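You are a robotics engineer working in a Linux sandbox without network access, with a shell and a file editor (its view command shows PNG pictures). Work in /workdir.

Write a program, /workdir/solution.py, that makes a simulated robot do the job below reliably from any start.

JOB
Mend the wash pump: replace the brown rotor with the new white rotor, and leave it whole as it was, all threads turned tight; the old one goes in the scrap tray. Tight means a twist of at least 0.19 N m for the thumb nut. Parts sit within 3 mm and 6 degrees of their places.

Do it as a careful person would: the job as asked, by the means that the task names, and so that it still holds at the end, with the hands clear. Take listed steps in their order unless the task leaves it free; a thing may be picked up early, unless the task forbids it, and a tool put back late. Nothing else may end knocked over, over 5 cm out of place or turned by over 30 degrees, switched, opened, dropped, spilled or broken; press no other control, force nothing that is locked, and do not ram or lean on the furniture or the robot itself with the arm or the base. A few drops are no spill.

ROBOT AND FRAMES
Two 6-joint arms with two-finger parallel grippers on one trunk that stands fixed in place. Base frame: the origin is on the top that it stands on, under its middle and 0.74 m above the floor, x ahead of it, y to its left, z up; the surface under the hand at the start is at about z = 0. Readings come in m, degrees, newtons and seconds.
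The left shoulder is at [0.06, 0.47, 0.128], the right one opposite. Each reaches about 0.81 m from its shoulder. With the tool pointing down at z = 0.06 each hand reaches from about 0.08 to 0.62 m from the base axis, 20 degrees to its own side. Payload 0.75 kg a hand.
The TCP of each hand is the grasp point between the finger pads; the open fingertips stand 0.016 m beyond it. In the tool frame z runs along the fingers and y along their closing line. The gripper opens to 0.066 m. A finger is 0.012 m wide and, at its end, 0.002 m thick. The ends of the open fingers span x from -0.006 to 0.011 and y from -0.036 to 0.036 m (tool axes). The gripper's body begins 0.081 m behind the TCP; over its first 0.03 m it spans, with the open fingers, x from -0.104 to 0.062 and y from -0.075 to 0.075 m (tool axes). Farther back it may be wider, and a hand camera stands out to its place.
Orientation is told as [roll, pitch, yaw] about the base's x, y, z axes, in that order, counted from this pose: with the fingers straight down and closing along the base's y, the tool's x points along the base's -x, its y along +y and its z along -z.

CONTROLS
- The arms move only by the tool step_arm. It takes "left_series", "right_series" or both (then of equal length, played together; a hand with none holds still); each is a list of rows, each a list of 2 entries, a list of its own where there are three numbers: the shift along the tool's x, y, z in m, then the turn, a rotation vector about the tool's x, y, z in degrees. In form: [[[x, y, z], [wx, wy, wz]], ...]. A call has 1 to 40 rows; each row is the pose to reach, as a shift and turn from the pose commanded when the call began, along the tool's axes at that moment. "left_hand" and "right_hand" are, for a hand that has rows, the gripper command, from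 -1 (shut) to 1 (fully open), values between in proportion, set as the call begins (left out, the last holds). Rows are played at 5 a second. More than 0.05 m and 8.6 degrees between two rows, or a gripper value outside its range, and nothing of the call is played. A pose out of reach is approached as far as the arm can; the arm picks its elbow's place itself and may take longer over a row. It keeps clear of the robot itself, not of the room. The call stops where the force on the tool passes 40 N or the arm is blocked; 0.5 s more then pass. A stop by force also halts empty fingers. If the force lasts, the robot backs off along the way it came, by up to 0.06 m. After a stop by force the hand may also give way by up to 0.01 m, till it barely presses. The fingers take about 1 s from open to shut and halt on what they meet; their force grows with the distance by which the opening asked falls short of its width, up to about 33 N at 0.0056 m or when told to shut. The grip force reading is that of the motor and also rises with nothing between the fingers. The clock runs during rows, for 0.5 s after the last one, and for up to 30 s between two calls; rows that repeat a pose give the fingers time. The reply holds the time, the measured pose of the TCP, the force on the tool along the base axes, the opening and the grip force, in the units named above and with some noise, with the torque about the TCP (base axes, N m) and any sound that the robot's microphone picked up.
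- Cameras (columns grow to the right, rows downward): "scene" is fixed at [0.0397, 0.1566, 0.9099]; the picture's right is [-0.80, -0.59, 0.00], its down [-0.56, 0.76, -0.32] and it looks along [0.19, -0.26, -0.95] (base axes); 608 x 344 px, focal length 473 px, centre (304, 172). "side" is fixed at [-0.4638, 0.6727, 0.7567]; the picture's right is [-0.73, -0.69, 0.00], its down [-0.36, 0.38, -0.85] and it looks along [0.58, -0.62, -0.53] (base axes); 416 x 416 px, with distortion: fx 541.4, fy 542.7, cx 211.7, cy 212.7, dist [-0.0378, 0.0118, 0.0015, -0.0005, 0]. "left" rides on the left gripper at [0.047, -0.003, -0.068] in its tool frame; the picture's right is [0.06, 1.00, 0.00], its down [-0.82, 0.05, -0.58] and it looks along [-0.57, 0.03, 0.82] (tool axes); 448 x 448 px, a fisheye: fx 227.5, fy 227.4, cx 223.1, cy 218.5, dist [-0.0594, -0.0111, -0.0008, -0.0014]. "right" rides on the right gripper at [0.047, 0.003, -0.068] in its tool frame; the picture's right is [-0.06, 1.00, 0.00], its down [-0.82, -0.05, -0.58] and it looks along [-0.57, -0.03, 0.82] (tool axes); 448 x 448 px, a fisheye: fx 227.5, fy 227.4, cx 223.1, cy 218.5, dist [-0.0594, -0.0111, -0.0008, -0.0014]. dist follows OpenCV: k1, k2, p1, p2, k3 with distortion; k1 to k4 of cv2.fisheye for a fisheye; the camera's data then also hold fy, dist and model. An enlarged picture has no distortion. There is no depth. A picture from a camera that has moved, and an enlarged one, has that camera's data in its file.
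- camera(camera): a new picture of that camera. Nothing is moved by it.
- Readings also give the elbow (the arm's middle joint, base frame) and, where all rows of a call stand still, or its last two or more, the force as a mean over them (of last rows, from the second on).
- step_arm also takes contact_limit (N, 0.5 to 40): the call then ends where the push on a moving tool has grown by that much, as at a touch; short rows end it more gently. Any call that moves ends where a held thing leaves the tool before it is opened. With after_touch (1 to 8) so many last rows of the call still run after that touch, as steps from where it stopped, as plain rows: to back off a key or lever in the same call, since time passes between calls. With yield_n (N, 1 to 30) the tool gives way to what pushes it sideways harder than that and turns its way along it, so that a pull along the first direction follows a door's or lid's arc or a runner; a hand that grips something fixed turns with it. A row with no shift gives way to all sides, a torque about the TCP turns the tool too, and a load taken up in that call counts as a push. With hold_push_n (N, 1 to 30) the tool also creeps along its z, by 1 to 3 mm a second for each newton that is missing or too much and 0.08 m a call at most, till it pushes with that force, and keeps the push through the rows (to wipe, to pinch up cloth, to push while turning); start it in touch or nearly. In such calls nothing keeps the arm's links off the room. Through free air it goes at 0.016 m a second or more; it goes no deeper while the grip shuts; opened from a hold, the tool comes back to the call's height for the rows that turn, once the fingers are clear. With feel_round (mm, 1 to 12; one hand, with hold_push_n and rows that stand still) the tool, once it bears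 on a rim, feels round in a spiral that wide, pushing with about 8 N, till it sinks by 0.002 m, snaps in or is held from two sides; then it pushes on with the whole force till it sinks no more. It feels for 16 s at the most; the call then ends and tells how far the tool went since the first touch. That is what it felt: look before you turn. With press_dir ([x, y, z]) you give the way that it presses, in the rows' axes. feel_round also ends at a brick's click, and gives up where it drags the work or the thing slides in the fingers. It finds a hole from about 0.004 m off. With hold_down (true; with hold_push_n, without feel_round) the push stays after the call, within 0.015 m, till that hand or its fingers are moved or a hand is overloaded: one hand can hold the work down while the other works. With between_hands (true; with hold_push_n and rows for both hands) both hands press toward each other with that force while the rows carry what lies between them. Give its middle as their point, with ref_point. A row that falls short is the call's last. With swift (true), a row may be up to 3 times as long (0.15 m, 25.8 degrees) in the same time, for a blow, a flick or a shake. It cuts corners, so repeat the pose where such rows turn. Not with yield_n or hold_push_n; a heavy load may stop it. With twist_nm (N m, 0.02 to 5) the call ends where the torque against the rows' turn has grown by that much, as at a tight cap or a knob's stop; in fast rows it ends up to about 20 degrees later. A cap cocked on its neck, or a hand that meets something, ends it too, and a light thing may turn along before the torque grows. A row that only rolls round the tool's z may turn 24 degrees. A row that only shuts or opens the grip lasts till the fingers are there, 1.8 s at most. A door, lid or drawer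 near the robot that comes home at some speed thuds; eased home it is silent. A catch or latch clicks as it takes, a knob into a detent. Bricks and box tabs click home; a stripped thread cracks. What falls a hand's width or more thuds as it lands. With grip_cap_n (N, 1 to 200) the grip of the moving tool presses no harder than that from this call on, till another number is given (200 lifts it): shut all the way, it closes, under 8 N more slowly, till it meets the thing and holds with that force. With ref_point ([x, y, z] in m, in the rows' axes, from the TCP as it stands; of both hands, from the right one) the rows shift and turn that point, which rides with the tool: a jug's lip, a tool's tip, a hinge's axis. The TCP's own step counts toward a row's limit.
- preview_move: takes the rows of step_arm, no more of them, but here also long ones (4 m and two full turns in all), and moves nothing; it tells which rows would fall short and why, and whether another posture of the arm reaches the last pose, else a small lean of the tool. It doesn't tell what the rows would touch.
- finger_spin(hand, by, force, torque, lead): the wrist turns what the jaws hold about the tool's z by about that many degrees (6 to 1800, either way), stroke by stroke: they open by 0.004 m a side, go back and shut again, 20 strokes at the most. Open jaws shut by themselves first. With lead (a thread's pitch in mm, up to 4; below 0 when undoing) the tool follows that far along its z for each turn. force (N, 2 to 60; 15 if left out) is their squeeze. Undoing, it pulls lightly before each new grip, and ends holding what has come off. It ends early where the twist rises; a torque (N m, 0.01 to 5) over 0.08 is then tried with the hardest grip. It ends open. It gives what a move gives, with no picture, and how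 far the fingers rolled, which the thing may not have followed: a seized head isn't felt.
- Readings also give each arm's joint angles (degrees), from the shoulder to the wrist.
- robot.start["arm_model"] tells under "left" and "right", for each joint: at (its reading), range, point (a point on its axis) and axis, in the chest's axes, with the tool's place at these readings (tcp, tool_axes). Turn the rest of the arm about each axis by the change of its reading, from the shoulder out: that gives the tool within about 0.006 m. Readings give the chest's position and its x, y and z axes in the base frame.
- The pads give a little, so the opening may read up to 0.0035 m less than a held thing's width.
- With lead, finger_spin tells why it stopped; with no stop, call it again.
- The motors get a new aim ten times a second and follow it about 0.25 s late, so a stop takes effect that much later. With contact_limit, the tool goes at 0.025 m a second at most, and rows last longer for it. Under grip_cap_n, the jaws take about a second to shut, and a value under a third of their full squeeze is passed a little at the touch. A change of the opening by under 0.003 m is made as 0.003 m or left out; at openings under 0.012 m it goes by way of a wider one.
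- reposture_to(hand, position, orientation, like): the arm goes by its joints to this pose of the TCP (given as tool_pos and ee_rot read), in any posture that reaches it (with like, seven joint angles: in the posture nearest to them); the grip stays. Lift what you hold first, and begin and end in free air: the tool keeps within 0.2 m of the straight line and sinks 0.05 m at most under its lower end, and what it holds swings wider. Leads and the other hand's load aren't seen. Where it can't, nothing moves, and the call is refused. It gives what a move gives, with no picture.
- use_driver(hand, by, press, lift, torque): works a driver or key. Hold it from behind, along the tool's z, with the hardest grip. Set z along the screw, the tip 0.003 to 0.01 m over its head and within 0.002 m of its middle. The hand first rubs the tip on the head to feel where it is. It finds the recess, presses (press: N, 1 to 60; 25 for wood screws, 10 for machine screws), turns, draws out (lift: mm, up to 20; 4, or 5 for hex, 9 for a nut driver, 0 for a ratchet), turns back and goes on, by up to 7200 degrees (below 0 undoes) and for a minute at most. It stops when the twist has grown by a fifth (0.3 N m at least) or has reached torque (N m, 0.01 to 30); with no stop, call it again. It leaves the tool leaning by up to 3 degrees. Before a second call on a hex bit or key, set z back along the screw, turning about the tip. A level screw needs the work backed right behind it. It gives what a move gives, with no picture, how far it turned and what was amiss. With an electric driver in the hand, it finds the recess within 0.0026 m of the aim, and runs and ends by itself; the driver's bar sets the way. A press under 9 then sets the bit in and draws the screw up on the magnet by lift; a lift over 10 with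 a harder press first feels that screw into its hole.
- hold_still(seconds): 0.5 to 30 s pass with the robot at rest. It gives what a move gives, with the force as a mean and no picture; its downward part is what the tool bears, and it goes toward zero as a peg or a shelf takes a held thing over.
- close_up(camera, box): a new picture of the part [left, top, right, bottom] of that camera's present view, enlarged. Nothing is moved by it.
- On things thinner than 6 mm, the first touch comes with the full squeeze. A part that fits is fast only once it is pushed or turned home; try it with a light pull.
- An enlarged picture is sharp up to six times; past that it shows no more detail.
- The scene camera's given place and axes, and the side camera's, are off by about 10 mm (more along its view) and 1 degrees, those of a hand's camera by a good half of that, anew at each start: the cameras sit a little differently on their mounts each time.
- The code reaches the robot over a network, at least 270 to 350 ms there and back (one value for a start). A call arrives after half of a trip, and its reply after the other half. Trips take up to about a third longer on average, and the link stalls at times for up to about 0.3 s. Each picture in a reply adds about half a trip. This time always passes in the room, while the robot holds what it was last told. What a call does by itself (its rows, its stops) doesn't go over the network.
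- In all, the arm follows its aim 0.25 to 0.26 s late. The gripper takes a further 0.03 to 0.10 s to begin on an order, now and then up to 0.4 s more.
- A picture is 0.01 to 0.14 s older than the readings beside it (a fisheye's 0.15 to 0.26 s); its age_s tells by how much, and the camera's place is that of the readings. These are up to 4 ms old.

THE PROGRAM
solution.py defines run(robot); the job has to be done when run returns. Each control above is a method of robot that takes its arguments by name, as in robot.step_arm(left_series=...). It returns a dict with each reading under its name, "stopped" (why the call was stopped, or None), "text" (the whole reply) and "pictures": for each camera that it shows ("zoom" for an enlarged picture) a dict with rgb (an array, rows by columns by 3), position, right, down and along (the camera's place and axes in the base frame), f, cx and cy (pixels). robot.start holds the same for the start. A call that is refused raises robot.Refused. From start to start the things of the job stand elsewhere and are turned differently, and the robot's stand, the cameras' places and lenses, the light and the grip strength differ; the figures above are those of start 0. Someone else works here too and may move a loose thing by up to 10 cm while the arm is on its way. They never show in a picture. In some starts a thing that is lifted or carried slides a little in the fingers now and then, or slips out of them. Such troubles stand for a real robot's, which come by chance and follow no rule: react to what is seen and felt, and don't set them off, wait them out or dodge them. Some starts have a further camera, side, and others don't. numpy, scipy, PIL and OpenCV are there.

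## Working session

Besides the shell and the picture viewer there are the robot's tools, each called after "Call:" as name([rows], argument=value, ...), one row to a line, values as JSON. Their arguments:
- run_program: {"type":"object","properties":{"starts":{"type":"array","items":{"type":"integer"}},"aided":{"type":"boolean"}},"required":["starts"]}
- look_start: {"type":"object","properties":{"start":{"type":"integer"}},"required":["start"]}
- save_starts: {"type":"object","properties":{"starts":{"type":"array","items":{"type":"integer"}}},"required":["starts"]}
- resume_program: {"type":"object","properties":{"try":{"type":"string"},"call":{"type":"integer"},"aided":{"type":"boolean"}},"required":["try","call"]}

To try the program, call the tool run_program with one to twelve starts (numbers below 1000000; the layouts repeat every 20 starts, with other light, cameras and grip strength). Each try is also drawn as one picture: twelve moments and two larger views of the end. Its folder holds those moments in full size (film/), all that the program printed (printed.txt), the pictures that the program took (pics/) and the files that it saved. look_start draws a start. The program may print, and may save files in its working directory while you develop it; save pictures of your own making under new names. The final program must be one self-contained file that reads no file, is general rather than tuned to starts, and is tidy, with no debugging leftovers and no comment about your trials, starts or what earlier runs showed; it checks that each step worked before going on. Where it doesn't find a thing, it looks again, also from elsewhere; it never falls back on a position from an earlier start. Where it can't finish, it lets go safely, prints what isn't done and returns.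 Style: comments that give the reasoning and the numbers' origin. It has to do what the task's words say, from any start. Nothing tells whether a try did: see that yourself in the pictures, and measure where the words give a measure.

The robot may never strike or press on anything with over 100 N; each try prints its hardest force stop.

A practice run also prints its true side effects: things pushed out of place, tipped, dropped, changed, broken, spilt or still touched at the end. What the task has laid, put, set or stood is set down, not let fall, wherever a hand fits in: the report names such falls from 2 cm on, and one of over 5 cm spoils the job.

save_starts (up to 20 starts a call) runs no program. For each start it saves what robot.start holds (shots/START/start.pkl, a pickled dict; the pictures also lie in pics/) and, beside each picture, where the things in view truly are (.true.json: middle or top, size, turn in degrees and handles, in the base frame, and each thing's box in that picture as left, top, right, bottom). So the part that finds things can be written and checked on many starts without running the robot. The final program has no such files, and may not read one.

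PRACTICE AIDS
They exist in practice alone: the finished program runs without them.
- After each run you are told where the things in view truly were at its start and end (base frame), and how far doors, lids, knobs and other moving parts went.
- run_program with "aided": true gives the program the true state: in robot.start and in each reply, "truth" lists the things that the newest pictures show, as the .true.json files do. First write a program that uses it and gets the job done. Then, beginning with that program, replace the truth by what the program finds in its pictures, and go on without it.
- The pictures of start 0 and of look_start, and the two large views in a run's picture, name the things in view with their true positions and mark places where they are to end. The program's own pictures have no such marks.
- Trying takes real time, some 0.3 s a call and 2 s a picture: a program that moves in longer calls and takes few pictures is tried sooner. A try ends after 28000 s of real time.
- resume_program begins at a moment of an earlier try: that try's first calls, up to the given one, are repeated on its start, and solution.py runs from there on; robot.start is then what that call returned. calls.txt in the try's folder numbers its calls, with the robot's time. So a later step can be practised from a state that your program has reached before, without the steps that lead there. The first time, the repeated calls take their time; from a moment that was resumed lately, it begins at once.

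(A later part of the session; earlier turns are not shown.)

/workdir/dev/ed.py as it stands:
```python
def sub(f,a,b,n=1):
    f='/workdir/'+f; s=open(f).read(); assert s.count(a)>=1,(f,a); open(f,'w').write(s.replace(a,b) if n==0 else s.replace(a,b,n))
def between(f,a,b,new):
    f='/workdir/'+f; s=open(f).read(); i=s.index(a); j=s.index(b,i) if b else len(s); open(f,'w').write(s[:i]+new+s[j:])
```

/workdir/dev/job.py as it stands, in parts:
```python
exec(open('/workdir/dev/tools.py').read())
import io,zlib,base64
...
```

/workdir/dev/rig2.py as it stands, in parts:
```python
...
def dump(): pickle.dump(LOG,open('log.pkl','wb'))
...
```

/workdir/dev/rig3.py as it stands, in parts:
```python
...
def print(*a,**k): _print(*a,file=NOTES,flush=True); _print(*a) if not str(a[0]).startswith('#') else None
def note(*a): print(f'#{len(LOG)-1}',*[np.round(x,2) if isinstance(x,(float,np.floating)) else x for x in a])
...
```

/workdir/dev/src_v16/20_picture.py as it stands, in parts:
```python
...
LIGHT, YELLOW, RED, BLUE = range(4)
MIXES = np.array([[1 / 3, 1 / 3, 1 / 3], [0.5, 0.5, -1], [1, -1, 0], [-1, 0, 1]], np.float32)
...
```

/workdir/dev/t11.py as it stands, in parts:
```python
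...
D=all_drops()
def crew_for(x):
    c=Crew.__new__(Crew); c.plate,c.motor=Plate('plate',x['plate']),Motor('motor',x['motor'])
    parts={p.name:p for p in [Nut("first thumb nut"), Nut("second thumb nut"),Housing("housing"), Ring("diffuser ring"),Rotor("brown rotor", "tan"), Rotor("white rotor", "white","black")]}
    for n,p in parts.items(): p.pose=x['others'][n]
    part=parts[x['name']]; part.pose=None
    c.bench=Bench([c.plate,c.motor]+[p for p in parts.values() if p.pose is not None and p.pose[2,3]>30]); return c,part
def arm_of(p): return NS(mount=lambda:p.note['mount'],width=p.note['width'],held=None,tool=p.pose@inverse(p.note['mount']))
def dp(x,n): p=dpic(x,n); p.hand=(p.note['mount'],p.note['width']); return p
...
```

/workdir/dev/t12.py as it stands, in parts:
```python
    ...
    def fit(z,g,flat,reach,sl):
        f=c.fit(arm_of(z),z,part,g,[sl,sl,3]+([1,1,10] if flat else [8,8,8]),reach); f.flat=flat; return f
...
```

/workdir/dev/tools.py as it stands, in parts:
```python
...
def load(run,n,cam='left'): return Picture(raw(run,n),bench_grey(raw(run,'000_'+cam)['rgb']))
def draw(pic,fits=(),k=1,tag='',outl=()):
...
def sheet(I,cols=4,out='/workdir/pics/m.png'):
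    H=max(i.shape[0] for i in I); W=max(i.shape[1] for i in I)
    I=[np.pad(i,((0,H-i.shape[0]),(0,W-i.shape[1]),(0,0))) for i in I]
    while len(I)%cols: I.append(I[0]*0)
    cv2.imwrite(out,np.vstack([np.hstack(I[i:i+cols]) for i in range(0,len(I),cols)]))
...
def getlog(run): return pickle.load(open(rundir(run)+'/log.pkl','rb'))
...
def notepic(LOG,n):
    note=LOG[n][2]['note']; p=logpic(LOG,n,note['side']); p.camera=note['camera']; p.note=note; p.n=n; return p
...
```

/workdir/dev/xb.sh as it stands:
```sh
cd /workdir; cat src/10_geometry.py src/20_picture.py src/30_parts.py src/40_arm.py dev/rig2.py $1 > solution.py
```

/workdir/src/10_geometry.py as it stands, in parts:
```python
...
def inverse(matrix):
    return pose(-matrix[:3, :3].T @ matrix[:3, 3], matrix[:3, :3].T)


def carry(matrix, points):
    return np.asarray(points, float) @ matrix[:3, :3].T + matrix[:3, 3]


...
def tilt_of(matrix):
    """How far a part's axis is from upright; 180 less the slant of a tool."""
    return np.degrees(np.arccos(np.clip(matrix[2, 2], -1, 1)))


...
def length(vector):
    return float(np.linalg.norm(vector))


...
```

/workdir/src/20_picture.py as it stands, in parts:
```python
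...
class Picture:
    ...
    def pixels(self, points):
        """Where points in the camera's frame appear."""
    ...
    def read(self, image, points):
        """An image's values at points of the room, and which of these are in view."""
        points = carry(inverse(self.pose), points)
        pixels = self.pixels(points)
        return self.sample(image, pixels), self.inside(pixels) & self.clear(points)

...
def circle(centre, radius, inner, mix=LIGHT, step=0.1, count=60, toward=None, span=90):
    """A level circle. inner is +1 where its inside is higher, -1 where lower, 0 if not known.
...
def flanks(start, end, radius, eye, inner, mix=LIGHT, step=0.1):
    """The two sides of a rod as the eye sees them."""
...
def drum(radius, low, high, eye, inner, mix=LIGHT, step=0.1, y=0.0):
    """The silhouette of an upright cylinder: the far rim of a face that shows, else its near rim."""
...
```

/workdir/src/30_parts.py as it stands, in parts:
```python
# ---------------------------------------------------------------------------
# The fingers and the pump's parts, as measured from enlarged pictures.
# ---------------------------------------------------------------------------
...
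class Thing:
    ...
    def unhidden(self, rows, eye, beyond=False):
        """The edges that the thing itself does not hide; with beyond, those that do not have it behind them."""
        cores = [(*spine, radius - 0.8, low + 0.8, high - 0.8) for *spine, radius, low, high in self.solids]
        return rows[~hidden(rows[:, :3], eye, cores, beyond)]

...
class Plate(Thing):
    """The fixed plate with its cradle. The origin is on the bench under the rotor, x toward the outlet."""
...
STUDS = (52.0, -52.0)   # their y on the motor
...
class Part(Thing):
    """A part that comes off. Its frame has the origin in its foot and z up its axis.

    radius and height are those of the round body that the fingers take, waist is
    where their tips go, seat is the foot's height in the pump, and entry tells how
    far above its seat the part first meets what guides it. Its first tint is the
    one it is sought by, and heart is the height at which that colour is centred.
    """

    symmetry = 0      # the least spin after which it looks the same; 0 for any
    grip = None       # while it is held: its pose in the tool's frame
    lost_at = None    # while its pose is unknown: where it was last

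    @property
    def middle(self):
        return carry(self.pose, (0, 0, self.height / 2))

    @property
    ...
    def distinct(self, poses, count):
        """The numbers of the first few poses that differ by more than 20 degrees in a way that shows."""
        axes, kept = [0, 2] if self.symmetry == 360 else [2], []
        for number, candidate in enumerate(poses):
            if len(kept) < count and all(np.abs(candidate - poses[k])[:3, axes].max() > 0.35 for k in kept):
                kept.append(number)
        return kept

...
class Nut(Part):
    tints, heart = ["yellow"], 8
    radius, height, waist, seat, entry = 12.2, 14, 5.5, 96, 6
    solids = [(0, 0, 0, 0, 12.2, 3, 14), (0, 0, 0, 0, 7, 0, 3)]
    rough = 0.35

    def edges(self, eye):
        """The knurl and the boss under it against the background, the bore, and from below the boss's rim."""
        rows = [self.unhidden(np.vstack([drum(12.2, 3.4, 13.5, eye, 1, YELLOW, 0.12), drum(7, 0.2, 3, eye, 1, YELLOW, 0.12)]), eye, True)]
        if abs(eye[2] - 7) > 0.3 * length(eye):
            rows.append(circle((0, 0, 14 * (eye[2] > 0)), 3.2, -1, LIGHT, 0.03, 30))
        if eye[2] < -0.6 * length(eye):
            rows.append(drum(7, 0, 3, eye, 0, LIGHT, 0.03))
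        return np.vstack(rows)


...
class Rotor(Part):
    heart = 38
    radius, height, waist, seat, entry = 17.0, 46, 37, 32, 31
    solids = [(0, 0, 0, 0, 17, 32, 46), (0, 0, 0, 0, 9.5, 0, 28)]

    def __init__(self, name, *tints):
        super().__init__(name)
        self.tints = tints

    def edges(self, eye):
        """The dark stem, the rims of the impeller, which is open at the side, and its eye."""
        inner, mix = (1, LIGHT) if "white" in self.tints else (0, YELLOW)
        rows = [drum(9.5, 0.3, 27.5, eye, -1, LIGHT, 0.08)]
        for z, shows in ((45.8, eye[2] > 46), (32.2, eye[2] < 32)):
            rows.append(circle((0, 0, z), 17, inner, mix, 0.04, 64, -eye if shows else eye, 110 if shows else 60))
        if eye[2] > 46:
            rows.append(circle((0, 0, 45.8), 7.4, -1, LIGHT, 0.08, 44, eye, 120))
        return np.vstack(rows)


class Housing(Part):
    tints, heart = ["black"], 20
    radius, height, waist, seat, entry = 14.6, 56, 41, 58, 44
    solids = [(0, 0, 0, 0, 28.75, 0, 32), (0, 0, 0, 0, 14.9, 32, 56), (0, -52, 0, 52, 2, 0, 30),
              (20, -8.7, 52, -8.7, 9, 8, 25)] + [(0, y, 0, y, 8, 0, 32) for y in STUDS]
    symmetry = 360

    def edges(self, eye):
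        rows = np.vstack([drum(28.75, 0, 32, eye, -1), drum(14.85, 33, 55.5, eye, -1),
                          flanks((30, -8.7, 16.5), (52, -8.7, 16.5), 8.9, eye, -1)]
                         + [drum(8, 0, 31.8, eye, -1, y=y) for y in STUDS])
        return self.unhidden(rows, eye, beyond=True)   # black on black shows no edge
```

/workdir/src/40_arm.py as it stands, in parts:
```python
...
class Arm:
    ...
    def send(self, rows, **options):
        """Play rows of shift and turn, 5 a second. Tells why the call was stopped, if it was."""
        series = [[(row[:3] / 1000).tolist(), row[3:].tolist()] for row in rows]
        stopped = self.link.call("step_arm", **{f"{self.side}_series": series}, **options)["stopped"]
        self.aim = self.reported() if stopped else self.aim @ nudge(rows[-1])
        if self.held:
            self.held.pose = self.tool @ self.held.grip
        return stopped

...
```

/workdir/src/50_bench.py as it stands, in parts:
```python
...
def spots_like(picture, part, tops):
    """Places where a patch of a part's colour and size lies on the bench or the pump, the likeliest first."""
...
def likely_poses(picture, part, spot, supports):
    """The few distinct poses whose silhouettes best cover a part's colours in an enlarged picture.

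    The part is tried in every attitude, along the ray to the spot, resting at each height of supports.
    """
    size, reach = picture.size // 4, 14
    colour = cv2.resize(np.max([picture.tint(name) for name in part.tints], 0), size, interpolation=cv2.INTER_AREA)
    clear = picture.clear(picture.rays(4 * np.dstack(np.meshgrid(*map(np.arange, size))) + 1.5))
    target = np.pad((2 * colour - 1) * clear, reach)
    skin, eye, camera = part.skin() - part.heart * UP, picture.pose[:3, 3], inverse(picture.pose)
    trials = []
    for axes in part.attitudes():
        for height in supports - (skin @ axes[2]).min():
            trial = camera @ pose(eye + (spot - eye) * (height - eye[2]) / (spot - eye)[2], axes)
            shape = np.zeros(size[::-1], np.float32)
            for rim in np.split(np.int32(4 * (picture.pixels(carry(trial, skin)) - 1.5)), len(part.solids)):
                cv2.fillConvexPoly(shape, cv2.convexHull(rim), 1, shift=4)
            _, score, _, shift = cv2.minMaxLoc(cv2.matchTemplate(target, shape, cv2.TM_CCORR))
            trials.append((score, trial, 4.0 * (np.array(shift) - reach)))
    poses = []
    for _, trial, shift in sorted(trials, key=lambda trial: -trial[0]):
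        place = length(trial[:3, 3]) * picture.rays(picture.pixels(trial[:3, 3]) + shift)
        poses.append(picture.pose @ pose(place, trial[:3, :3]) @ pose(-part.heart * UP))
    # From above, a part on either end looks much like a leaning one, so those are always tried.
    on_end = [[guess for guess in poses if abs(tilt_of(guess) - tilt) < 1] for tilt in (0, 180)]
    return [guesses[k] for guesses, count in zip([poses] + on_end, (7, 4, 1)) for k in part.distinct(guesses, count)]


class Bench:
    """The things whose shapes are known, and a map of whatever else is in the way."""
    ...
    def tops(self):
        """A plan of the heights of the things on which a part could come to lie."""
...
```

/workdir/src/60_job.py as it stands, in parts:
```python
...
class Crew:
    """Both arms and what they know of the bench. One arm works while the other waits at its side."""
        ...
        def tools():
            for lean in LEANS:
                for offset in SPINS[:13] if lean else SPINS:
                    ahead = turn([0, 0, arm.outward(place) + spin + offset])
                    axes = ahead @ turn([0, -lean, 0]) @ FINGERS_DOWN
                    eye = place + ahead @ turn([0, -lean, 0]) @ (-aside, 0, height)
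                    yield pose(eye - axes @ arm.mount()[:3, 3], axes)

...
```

View /workdir/pics/m.png

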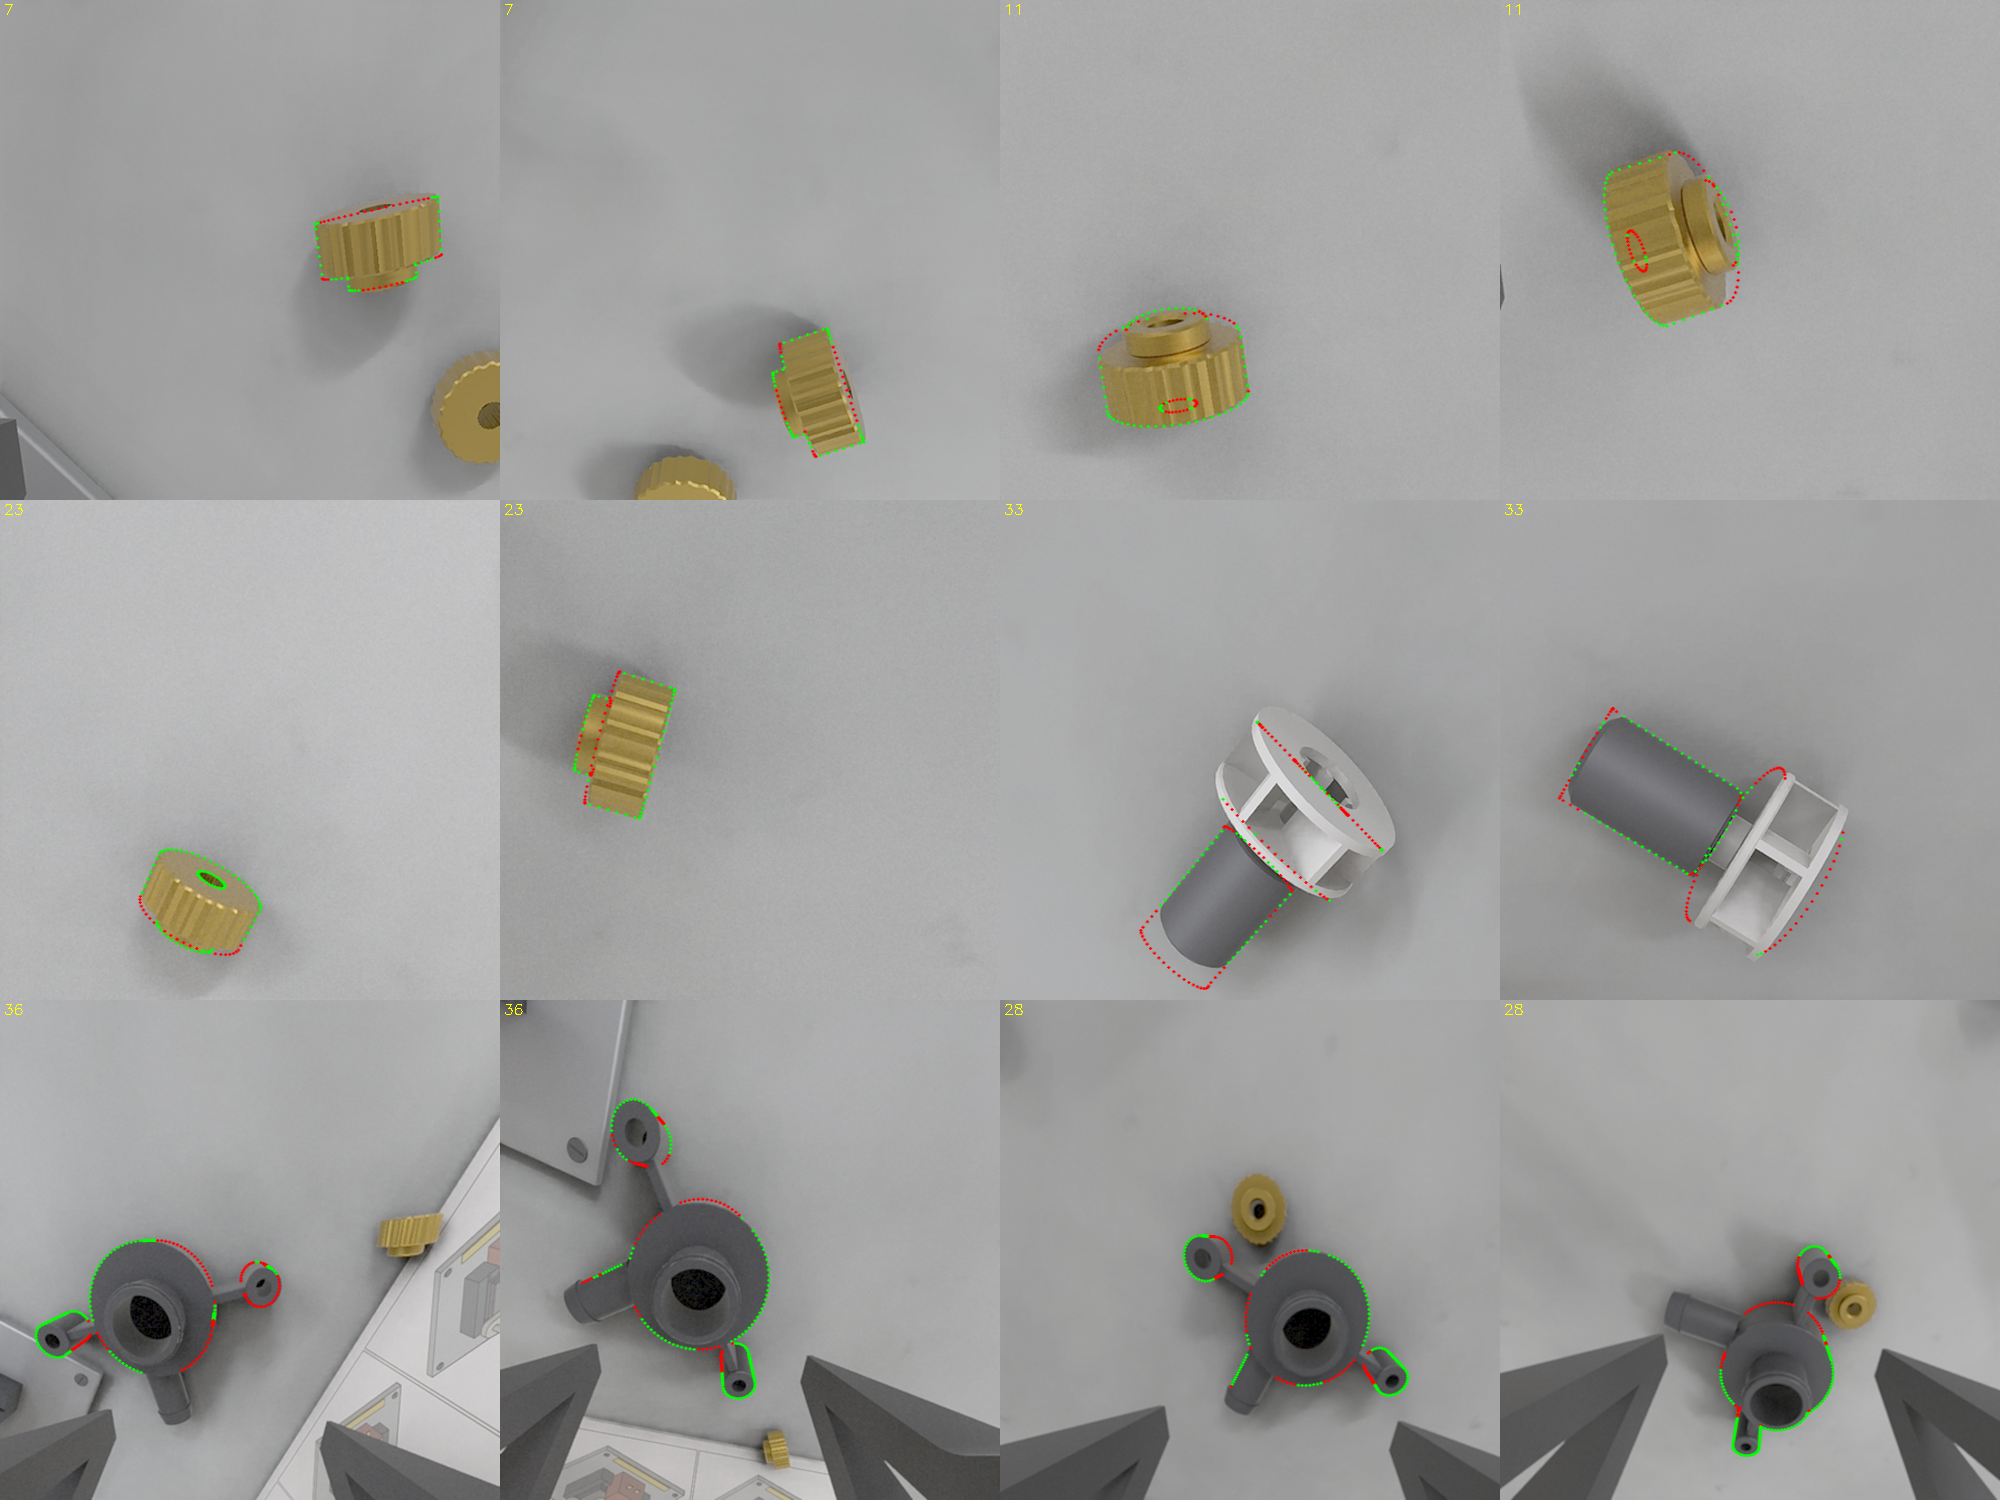

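```bash
cd /workdir && python - <<'E'
exec(open('dev/ed.py').read())
sub('src/50_bench.py','''    # From above, a part on either end looks much like a leaning one, so those are always tried.
    on_end = [[guess for guess in poses if abs(tilt_of(guess) - tilt) < 1] for tilt in (0, 180)]
    return [guesses[k] for guesses, count in zip([poses] + on_end, (7, 4, 1)) for k in part.distinct(guesses, count)]
''','''    # Silhouettes say little about tilt, so the best of each way to rest on a flat top are always given.
    groups = [poses] + [[guess for guess in poses if abs(tilt_of(guess) - tilt) < 1] for tilt in part.rests]
    return [guesses[k] for guesses in groups for k in part.distinct(guesses, 5)]
''')
sub('src/30_parts.py','''    symmetry = 0      # the least''','''    rests = (0, 90, 180)   # the tilts at which it can lie on a flat top
    symmetry = 0      # the least''')
sub('src/30_parts.py','''    heart = 38
''','''    heart, rests = 38, (0, 75, 180)
''')
sub('src/30_parts.py','''    tints, heart = ["black"], 20
''','''    tints, heart, rests = ["black"], 20, (0, 90, 120)
''')
sub('src/30_parts.py','solids = [(0, 0, 0, 0, 12.2, 3, 14), (0, 0, 0, 0, 7, 0, 3)]','solids = [(0, 0, 0, 0, 12.2, 4, 14), (0, 0, 0, 0, 7, 0, 4)]')
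sub('src/30_parts.py','drum(12.2, 3.4, 13.5, eye, 1, YELLOW, 0.12), drum(7, 0.2, 3, eye, 1, YELLOW, 0.12)','drum(12.2, 4.3, 13.7, eye, 1, YELLOW, 0.12), drum(7, 0.2, 4, eye, 1, YELLOW, 0.12)')
E
cat > dev/t13.py <<'E'
exec(open('/workdir/dev/t12.py').read().split('K=220')[0])
def best(i):
    x=D[i]; c,part=crew_for(x)
    true=1000*np.array(x['last']['centre'])+(x['plate'][:3,3]-(1000*np.array(x['true_motor']['centre'])+(14,0,0)))*(1,1,0)
    m=x['pics'][0]; S=spots_like(dp(x,m),part,c.bench.tops()); d=[length((s-true)[:2]) for s in S]
    z=dp(x,m+1); s=S[np.argmin(d)] if len(S) and min(d)<40 else true
    worth=lambda f:f.count*(2-1/max(f.share,0.01))
    f=max([c.fit(arm_of(z),z,part,g,[6,6,3]+([1,1,10] if tilt_of(g)%179<1.01 else [8,8,8]),25) for g in likely_poses(z,part,s,np.array([0.])) if abs(tilt_of(g)-x['last']['tilt'])<12],key=worth)
    out=[]
    for m in x['pics']:
        z=dp(x,m+1); g=c.fit(arm_of(z),z,part,f.pose,[5,5,3,3,3,3],40); out.append((i,m+1,g.pose,g.share))
    return out
if __name__=='__main__':
    ids=[i for i,x in enumerate(D) if x['name']=='housing' or 'nut' in x['name'] and i!=1]
    R=sum(Pool(2).map(best,ids,1),[]); pickle.dump(R,open('/workdir/dev/t13.pkl','wb'))
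    print([(i,round(s,2)) for i,_,_,s in R])
E
OMP_NUM_THREADS=1 python dev/t13.py
cat > dev/t14.py <<'E'
exec(open('/workdir/dev/t12.py').read().split('K=220')[0])
R=pickle.load(open('/workdir/dev/t13.pkl','rb'))
def score(a):
    kind,P=a
    def hedges(self,eye):
        rows = np.vstack([drum(P['R'], P['z0'], P['z1'], eye, -1), drum(P['rt'], 33, P['zt'], eye, -1),
                          flanks((30, P['oy'], P['oz']), (52, P['oy'], P['oz']), P['ro'], eye, -1)]
                         + [drum(P['re'], P['e0'], P['e1'], eye, -1, y=y) for y in STUDS])
        return self.unhidden(rows, eye, beyond=True)
    def nedges(self,eye):
        rows = [self.unhidden(np.vstack([drum(P['R'], P['z0'], P['z1'], eye, 1, YELLOW, 0.12), drum(P['rb'], 0.2, P['z0']-0.3, eye, 1, YELLOW, 0.12)]), eye, True)]
        if abs(eye[2] - 7) > 0.3 * length(eye): rows.append(circle((0, 0, 14 * (eye[2] > 0)), 3.2, -1, LIGHT, 0.03, 30))
        if eye[2] < -0.6 * length(eye): rows.append(drum(7, 0, 3, eye, 0, LIGHT, 0.03))
        return np.vstack(rows)
    if kind=='housing':
        Housing.edges=hedges; Housing.solids=[(0, 0, 0, 0, P['R'], 0, 32), (0, 0, 0, 0, 14.9, 32, 56), (0, -52, 0, 52, 2, 0, 30),(20, P['oy'], 52, P['oy'], P['ro']-1.5, 10, 23)] + [(0, y, 0, y, P['re'], 0, 32) for y in STUDS]
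    else: Nut.edges=nedges
    S=[]
    for i,n,g,s in R:
        x=D[i]
        if kind not in x['name'] or s<0.45 or kind=='nut' and x['last']['tilt']!=90: continue
        c,part=crew_for(x); z=dp(x,n); S.append(c.fit(arm_of(z),z,part,g,[2,2,2,2,2,2],0).share)
    return np.mean(S)
if __name__=='__main__':
  pool=Pool(2)
  for kind,P,steps in (('nut',dict(R=12.2,z0=4.3,z1=13.7,rb=7),0.3),('housing',dict(R=28.75,z0=0,z1=32,rt=14.85,zt=55.5,oy=-8.7,oz=16.5,ro=8.9,re=8,e0=0,e1=31.8),0.5)):
    b=score((kind,P)); print(kind,b)
    for rnd in range(3):
        for k in P:
            T=[{**P,k:P[k]+d*steps*(2 if k in('e0','e1','z0','z1','oz') and kind=='housing' else 1)} for d in(-1,1)]; s=pool.map(score,[(kind,t) for t in T])
            if max(s)>b+0.002: b=max(s); P=T[int(np.argmax(s))]
        print(round(b,3),P,flush=True)
E
OMP_NUM_THREADS=1 timeout 550 python dev/t14.py
```

```text
[(0, 0.84), (0, 0.96), (0, 0.99), (2, 0.86), (2, 0.82), (2, 0.98), (3, 0.95), (3, 0.81), (3, 0.95), (4, 0.66), (4, 0.79), (4, 0.69), (6, 0.76), (6, 0.96), (6, 0.83), (7, 0.73), (7, 0.64), (7, 0.82), (8, 0.87), (8, 0.89), (8, 0.92), (10, 0.8), (10, 0.83), (10, 0.81), (11, 0.96), (11, 0.92), (11, 0.91), (12, 0.64), (12, 0.62), (12, 0.73), (14, 0.95), (14, 0.8), (14, 0.79), (15, 0.86), (15, 0.97), (15, 0.93), (16, 0.71), (16, 0.77), (16, 0.76), (18, 0.95), (18, 0.97), (18, 0.99), (19, 0.97), (19, 0.99), (19, 0.97), (20, 0.8), (20, 0.71), (20, 0.7), (22, 0.86), (22, 0.92), (22, 0.91), (23, 0.97), (23, 0.96), (23, 0.96), (24, 0.78), (24, 0.92), (24, 0.64), (26, 0.77), (26, 0.85), (26, 0.83), (27, 0.87), (27, 0.99), (27, 0.87), (28, 0.6), (28, 0.63), (28, 0.61), (29, 0.95), (29, 1.0), (29, 0.99), (30, 0.96), (30, 0.99), (30, 0.97), (31, 0.82), (31, 0.74), (31, 0.7), (34, 0.86), (34, 0.82), (34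, 0.87), (35, 0.94), (35, 0.98), (35, 0.95), (36, 0.45), (36, 0.63), (36, 0.48), (38, 0.72), (38, 0.98), (38, 0.92), (39, 0.92), (39, 0.9), (39, 0.86), (40, 0.75), (40, 0.88), (40, 0.79)]
nut 0.8958000550099484
0.896 {'R': 12.2, 'z0': 4.3, 'z1': 13.7, 'rb': 7}
0.896 {'R': 12.2, 'z0': 4.3, 'z1': 13.7, 'rb': 7}
0.896 {'R': 12.2, 'z0': 4.3, 'z1': 13.7, 'rb': 7}
housing 0.7088061185740826
0.726 {'R': 28.75, 'z0': 0, 'z1': 32, 'rt': 14.85, 'zt': 56.0, 'oy': -9.2, 'oz': 16.5, 'ro': 8.9, 're': 7.5, 'e0': 0, 'e1': 31.8}
0.732 {'R': 28.75, 'z0': 1.0, 'z1': 32, 'rt': 14.85, 'zt': 56.0, 'oy': -9.2, 'oz': 15.5, 'ro': 8.9, 're': 7.5, 'e0': 0, 'e1': 31.8}
0.739 {'R': 28.75, 'z0': 1.0, 'z1': 31.0, 'rt': 14.35, 'zt': 56.0, 'oy': -9.2, 'oz': 15.5, 'ro': 8.9, 're': 7.5, 'e0': 0, 'e1': 31.8}
```

```bash
cd /workdir && cat > dev/t15.py <<'E'
exec(open('/workdir/dev/t12.py').read().split('K=220')[0])
R=pickle.load(open('/workdir/dev/t13.pkl','rb')); I=[]
for i,n,g,s in R:
    if i not in (36,28): continue
    x=D[i]; c,part=crew_for(x); z=dp(x,n); f=c.fit(arm_of(z),z,part,g,[4,4,8,4,4,4],0)
    print(i,n,f.share,six(f.pose),x['last'])
    z.rgb=z.rgb*1.8; im=draw(z,[f],k=3); u=(z.pixels(carry(f.view,(0,0,16)))*3).astype(int); I.append(np.pad(im,((400,400),(400,400),(0,0)))[u[1]+70:u[1]+730,u[0]+70:u[0]+730])
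sheet(I,3)
E
OMP_NUM_THREADS=1 python dev/t15.py
```

```text
28 192 0.5934959349593496 [334.46 342.6   -0.9   -0.56  -1.62 -54.13] {'name': 'pump housing', 'centre': [0.332, 0.334, 0.028], 'size': [0.12, 0.09, 0.056], 'yaw': -144.0, 'tilt': 0, 'foot_top_z': [0.0, 0.056]}
28 195 0.6276150627615062 [333.74 343.16  -0.95  -0.37  -0.23 -54.27] {'name': 'pump housing', 'centre': [0.332, 0.334, 0.028], 'size': [0.12, 0.09, 0.056], 'yaw': -144.0, 'tilt': 0, 'foot_top_z': [0.0, 0.056]}
28 199 0.606425702811245 [333.93 343.01  -0.66   0.35  -0.31 -54.15] {'name': 'pump housing', 'centre': [0.332, 0.334, 0.028], 'size': [0.12, 0.09, 0.056], 'yaw': -144.0, 'tilt': 0, 'foot_top_z': [0.0, 0.056]}
36 210 0.4595744680851064 [292.4  128.92  -1.    -3.32  -2.74 -46.78] {'name': 'pump housing', 'centre': [0.321, 0.146, 0.028], 'size': [0.12, 0.09, 0.056], 'yaw': -136.0, 'tilt': 0, 'foot_top_z': [0.0, 0.056]}
36 213 0.6213991769547325 [292.01 130.67  -0.32  -0.34  -0.53 -45.79] {'name': 'pump housing', 'centre': [0.321, 0.146, 0.028], 'size': [0.12, 0.09, 0.056], 'yaw': -136.0, 'tilt': 0, 'foot_top_z': [0.0, 0.056]}
36 217 0.47643979057591623 [291.45 130.78  -0.16   0.22   0.44 -46.05] {'name': 'pump housing', 'centre': [0.321, 0.146, 0.028], 'size': [0.12, 0.09, 0.056], 'yaw': -136.0, 'tilt': 0, 'foot_top_z': [0.0, 0.056]}
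```

View /workdir/pics/m.png

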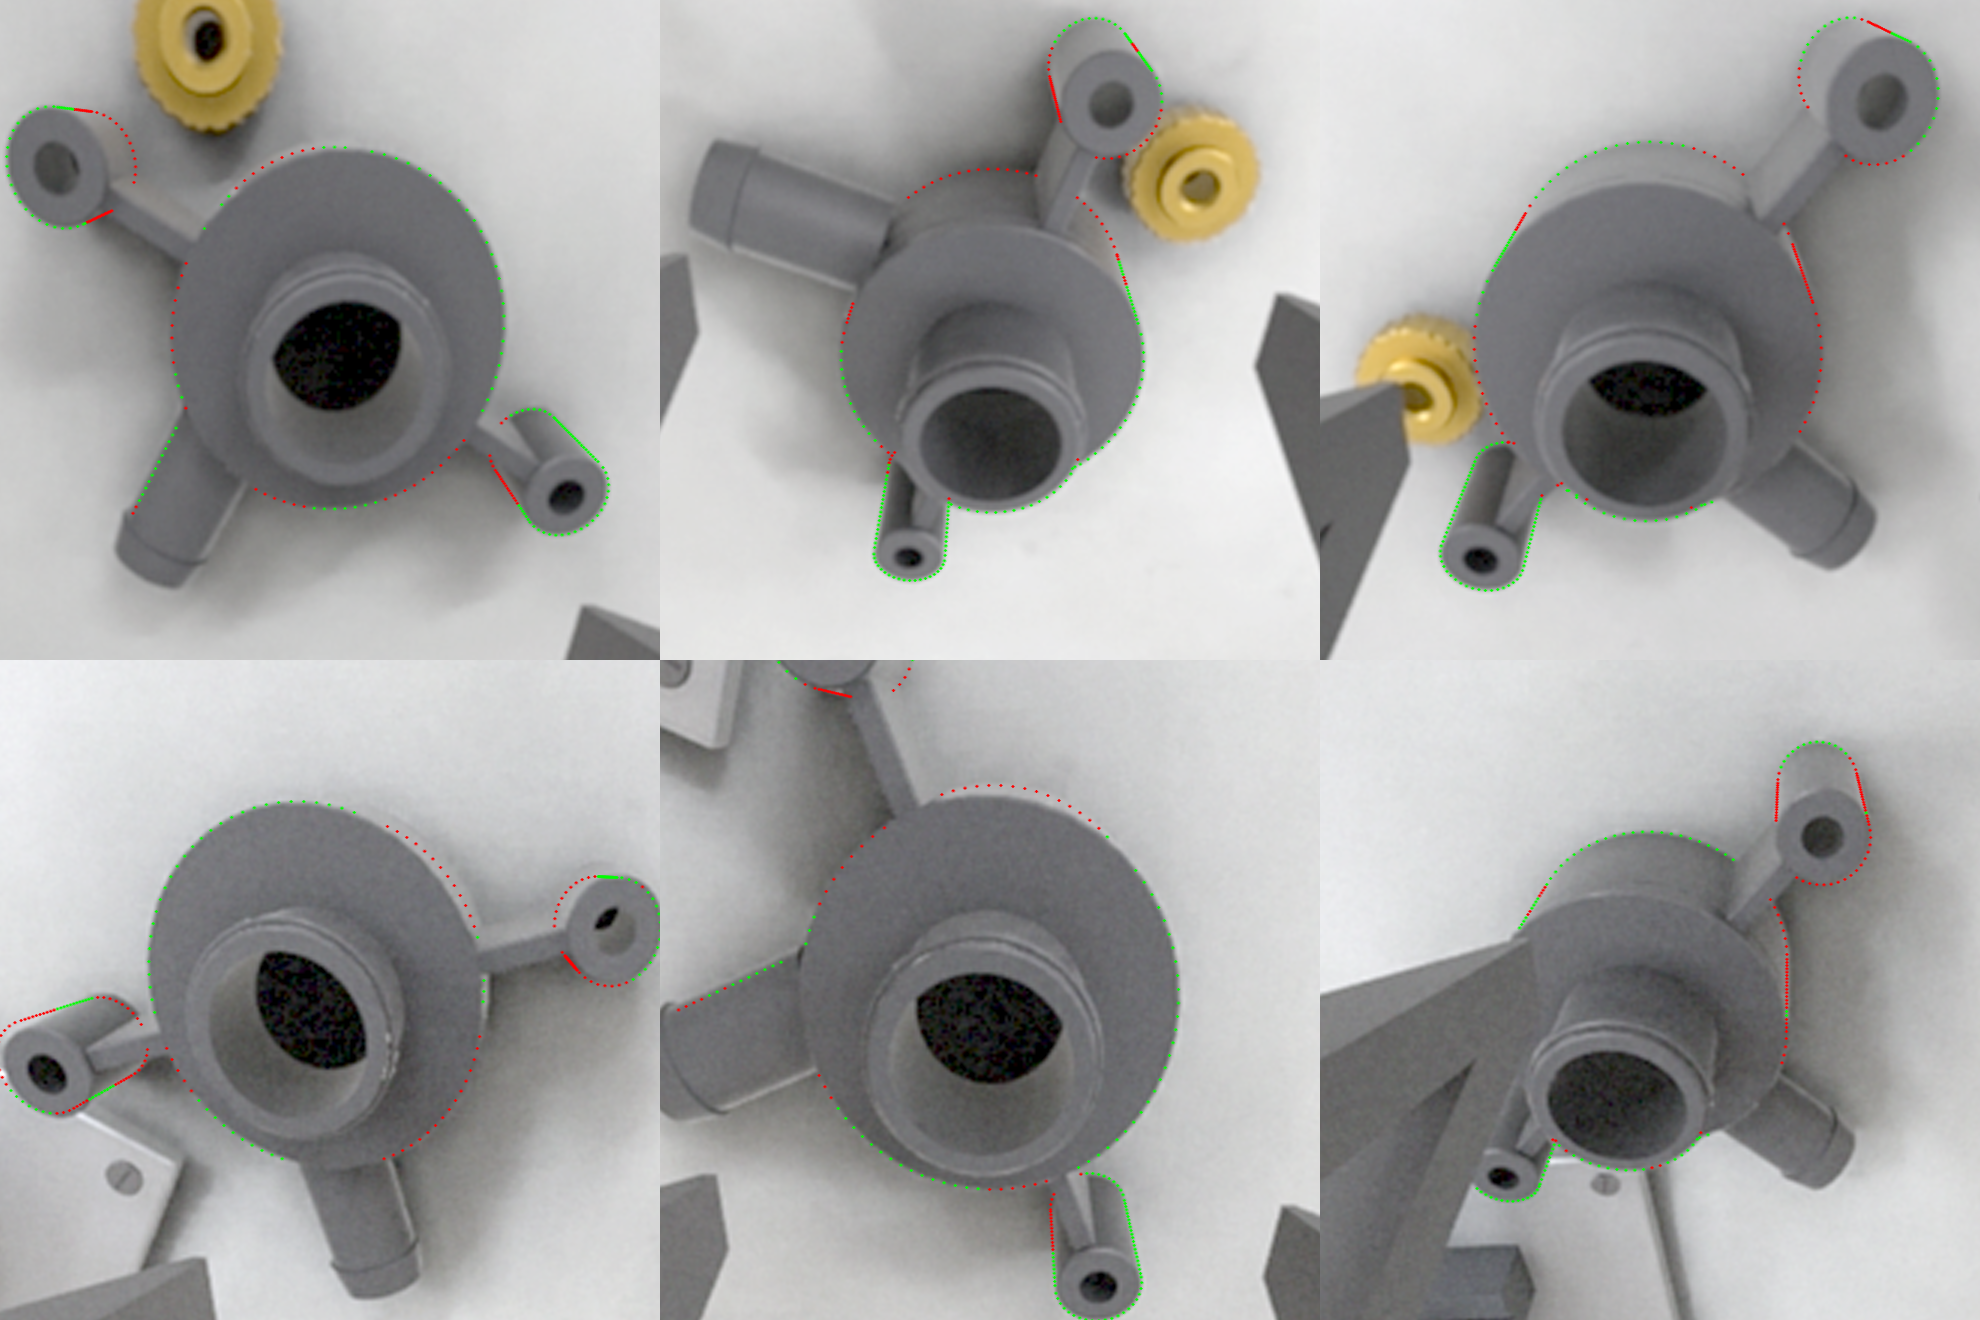

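```bash
cd /workdir && cat > dev/t16.py <<'E'
exec(open('/workdir/dev/t12.py').read().split('K=220')[0])
R=pickle.load(open('/workdir/dev/t13.pkl','rb'))
def mk(step,tops,holes):
    def edges(self,eye):
        rows = np.vstack([drum(28.75, 0, 32, eye, -1,step=step), drum(14.85, 33, 55.5, eye, -1,step=step),
                          flanks((30, -8.7, 16.5), (52, -8.7, 16.5), 8.9, eye, -1,step=step)]
                         + [drum(8, 0, 31.8, eye, -1, y=y,step=step) for y in STUDS])
        rows=[self.unhidden(rows, eye, beyond=True)]
        if eye[2]>56 and tops:
            rows.append(circle((0,0,31.8),28.5,-1,LIGHT,tops,90,eye,60))
            rows+=[circle((0,y,31.8),7.8,-1,LIGHT,tops,36,eye-(0,y,0),60) for y in STUDS]
        return np.vstack(rows)
    return edges
V=[(0.1,0,0),(0.05,0,0),(0.03,0,0),(0.05,0.03,0),(0.03,0.03,0)]
def drops(v):
    Housing.edges=mk(*v); S=[]
    for i,n,g,s in R:
        x=D[i]
        if x['name']!='housing': continue
        c,part=crew_for(x); z=dp(x,n); S.append(c.fit(arm_of(z),z,part,g,[4,4,3,1,1,4],25).share)
    return np.round([np.mean(S),*np.sort(S)[:5]],2)
def logs(run):
    LOG=getlog(run); out=[]
    for n,(name,k,r) in enumerate(LOG):
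        for f in r.get('note',{}).get('fits',[]):
            if f['name']!='housing': continue
            z=notepic(LOG,n); z.pose=z.camera; z.rgb=(list(r['pictures'].values())[0]['rgb']/z.note['grey']).astype(np.float32); z.mixes=z.rgb@MIXES.T
            c=Crew.__new__(Crew); c.plate=Plate('p',f['plate']); c.bench=Bench([]); row=[]
            for v in V:
                Housing.edges=mk(*v); g=c.fit(arm_of(z),z,Housing('h'),f['guess'],*(([2,2,4,3,3,2],40,(0,6,12)) if f['held'] else ([4,4,3,1,1,4],25,(0,-5,5))))
                row.append(np.r_[g.share,six(inverse(f['pose'])@g.pose)])
            out.append((f['held'],row))
    return out
if __name__=='__main__':
    pool=Pool(2)
    for v,s in zip(V,pool.map(drops,V)): print(v,s)
    L=sum(pool.map(logs,[f'/workdir/runs/016_start{s}' for s in (0,2,3,9,10,14,18,19)]),[])
    for held in (0,1):
        A=np.array([r for h,r in L if h==held]); print('held',held,len(A))
        for j,v in enumerate(V): print(v,'share',A[:,j,0].mean().round(2),np.sort(A[:,j,0])[:4],'d mean',A[:,j,1:].mean(0),'max',np.abs(A[:,j,1:]).max(0))
E
OMP_NUM_THREADS=1 timeout 570 python dev/t16.py
```

```text
(0.1, 0, 0) [0.72 0.41 0.48 0.59 0.61 0.63]
(0.05, 0, 0) [0.78 0.55 0.56 0.66 0.69 0.69]
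(0.03, 0, 0) [0.79 0.5  0.69 0.69 0.7  0.72]
(0.05, 0.03, 0) [0.74 0.51 0.55 0.61 0.64 0.65]
(0.03, 0.03, 0) [0.76 0.53 0.6  0.64 0.66 0.67]
held 0 48
(0.1, 0, 0) share 0.76 [0.62 0.63 0.65 0.65] d mean [-0.02 -0.02 -0.   -0.03  0.04 -0.  ] max [0.37 0.48 0.65 0.73 0.71 0.07]
(0.05, 0, 0) share 0.8 [0.71 0.71 0.73 0.73] d mean [-0.06 -0.02 -0.   -0.04  0.13  0.01] max [0.5  0.51 0.61 0.85 1.   0.09]
(0.03, 0, 0) share 0.81 [0.73 0.73 0.75 0.76] d mean [-0.07 -0.03 -0.02 -0.06  0.15  0.01] max [0.53 0.6  0.75 0.98 1.05 0.08]
(0.05, 0.03, 0) share 0.71 [0.64 0.65 0.65 0.65] d mean [-0.04 -0.06  0.05 -0.12 -0.02  0.01] max [0.45 0.66 0.66 1.34 0.91 0.09]
(0.03, 0.03, 0) share 0.72 [0.66 0.67 0.67 0.67] d mean [-0.04 -0.07  0.03 -0.14 -0.    0.01] max [0.48 0.88 0.96 1.62 0.97 0.1 ]
held 1 48
(0.1, 0, 0) share 0.85 [0.71 0.72 0.76 0.76] d mean [-0.01  0.02  0.01  0.04  0.02 -0.01] max [0.12 0.26 0.15 0.52 0.27 0.11]
(0.05, 0, 0) share 0.86 [0.74 0.74 0.77 0.78] d mean [-0.01  0.02  0.    0.04  0.02 -0.01] max [0.11 0.26 0.16 0.52 0.24 0.11]
(0.03, 0, 0) share 0.86 [0.74 0.76 0.77 0.8 ] d mean [-0.01  0.02  0.    0.03  0.02 -0.01] max [0.11 0.26 0.16 0.52 0.24 0.11]
(0.05, 0.03, 0) share 0.73 [0.55 0.58 0.65 0.65] d mean [ 0.   -0.01  0.18  0.08 -0.09  0.03] max [0.14 0.25 0.63 0.62 0.86 0.2 ]
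(0.03, 0.03, 0) share 0.73 [0.53 0.59 0.65 0.66] d mean [ 0.   -0.01  0.17  0.09 -0.09  0.02] max [0.14 0.25 0.63 0.62 0.95 0.22]
```

```bash
cd /workdir && python - <<'E'
exec(open('dev/ed.py').read())
between('src/30_parts.py','''        rows = np.vstack([drum(28.75''','''        return self.unhidden(rows, eye, beyond=True)   # black''','''        rows = np.vstack([drum(28.75, 0, 32, eye, -1, LIGHT, 0.04), drum(14.85, 33, 55.5, eye, -1, LIGHT, 0.04),
                          flanks((30, -8.7, 16.5), (52, -8.7, 16.5), 8.9, eye, -1, LIGHT, 0.04)]
                         + [drum(8, 0, 31.8, eye, -1, LIGHT, 0.04, y) for y in STUDS])
''')
E
cat > /tmp/a.py <<'E'
exec(open('/workdir/dev/tools.py').read())
import re,collections
C=collections.Counter()
for d in glob.glob('/workdir/runs/01[67]_*'):
    LOG=getlog(d)
    for n,(name,k,r) in enumerate(LOG[1:]):
        if name!='step_arm': continue
        l=r['text'].split('\n')
        t=re.sub(r'[-\d.]+','#',' / '.join(x for x in l if not re.match(r'(left|right|chest|clock)[_ :]',x)))
        if t not in C: print(d[-10:],n+1,t[:600])
        C[t]+=1
print(sorted(C.values()))
print(r.keys())
E
python /tmp/a.py
```

```text
016_start3 1 
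016_start3 435 stopped in row # (left hand): the torque grew by the amount asked; the commanded pose is now the measured one
017_start0 75 heard: thud
017_start0 160 the left wrist leant on something, up to # N
17_start16 271 heard: thud, thud, thud
16_start12 172 stopped in row # (left hand): the held thing left the tool; the commanded pose is now the measured one
016_start5 384 heard: thud / stopped in row # (left hand): the held thing left the tool; the commanded pose is now the measured one
016_start5 418 heard: thud, thud
016_start7 220 stops so far: #, the hardest at # N / stopped in row # (left hand): the force on the tool passed its limit at # N (the readings are from after the stop); the commanded pose is now the measured one
016_start7 221 stops so far: #, the hardest at # N
[1, 1, 3, 3, 3, 4, 21, 43, 79, 5684]
dict_keys(['stopped', 'text', 'clock', 'left_tool_pos', 'left_ee_rot', 'left_contact_force', 'left_mean force', 'left_torque', 'left_width', 'left_grip_force', 'left_joint angles', 'left_elbow', 'right_tool_pos', 'right_ee_rot', 'right_contact_force', 'right_mean force', 'right_torque', 'right_width', 'right_grip_force', 'right_joint angles', 'right_elbow', "left joints allow a turn about the tool's z of", 'chest position', 'chest axes', 'truth', 'pictures', 'real'])
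```

```bash
cd /workdir && cat > /tmp/a.py <<'E'
exec(open('/workdir/dev/tools.py').read())
import re,collections
C=collections.Counter()
for d in glob.glob('/workdir/runs/01[67]_*'):
    LOG=getlog(d)
    for n,(name,k,r) in enumerate(LOG[1:]):
        for x in r['text'].split('\n'):
            if 'reach' in x or 'short' in x or 'leant' in x:
                t=re.sub(r'[-\d.]+','#',x)
                if C[t,d]<2: print(d[-10:],n+1,x[:400],r['stopped'])
                C[t,d]+=1
print(C)
E
python /tmp/a.py
```

```text
017_start0 148 left hand out of reach, approached as far as the arm can: row 8 (row 8: the arm would meet the robot's body; short by 0.001 m and 6.0 degrees) None
017_start0 149 left hand out of reach, approached as far as the arm can: row 1 (row 1: the arm would meet the robot's body; short by 0.016 m and 0.0 degrees) None
017_start0 153 left hand out of reach, approached as far as the arm can: row 13 (row 13: joint 6 at its end (1 is at the shoulder); short by 0.003 m and 9.0 degrees) None
017_start0 160 the left wrist leant on something, up to 5 N None
017_start0 164 the left wrist leant on something, up to 13 N None
17_start15 334 right hand out of reach, approached as far as the arm can: row 2 (row 2: joint 3 at its end (1 is at the shoulder); short by 0.017 m and 0.0 degrees) None
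17_start15 336 right hand out of reach, approached as far as the arm can: row 1 (row 1: the arm is stretched; short by 0.02 m and 0.0 degrees) None
17_start15 339 right hand out of reach, approached as far as the arm can: row 5 (row 5: the arm is stretched; short by 0.015 m and 1.0 degrees) None
17_start15 384 right hand out of reach, approached as far as the arm can: row 18 (row 18: joint 5 at its end (1 is at the shoulder); short by 0.008 m and 1.0 degrees) None
Counter({('right hand out of reach, approached as far as the arm can: row # (row #: the arm is stretched; short by # m and # degrees)', '/workdir/runs/017_start15'): 15, ('right hand out of reach, approached as far as the arm can: row # (row #: joint # at its end (# is at the shoulder); short by # m and # degrees)', '/workdir/runs/017_start15'): 6, ("left hand out of reach, approached as far as the arm can: row # (row #: the arm would meet the robot's body; short by # m and # degrees)", '/workdir/runs/017_start0'): 4, ('the left wrist leant on something, up to # N', '/workdir/runs/017_start0'): 4, ('left hand out of reach, approached as far as the arm can: row # (row #: joint # at its end (# is at the shoulder); short by # m and # degrees)', '/workdir/runs/017_start0'): 1})
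```

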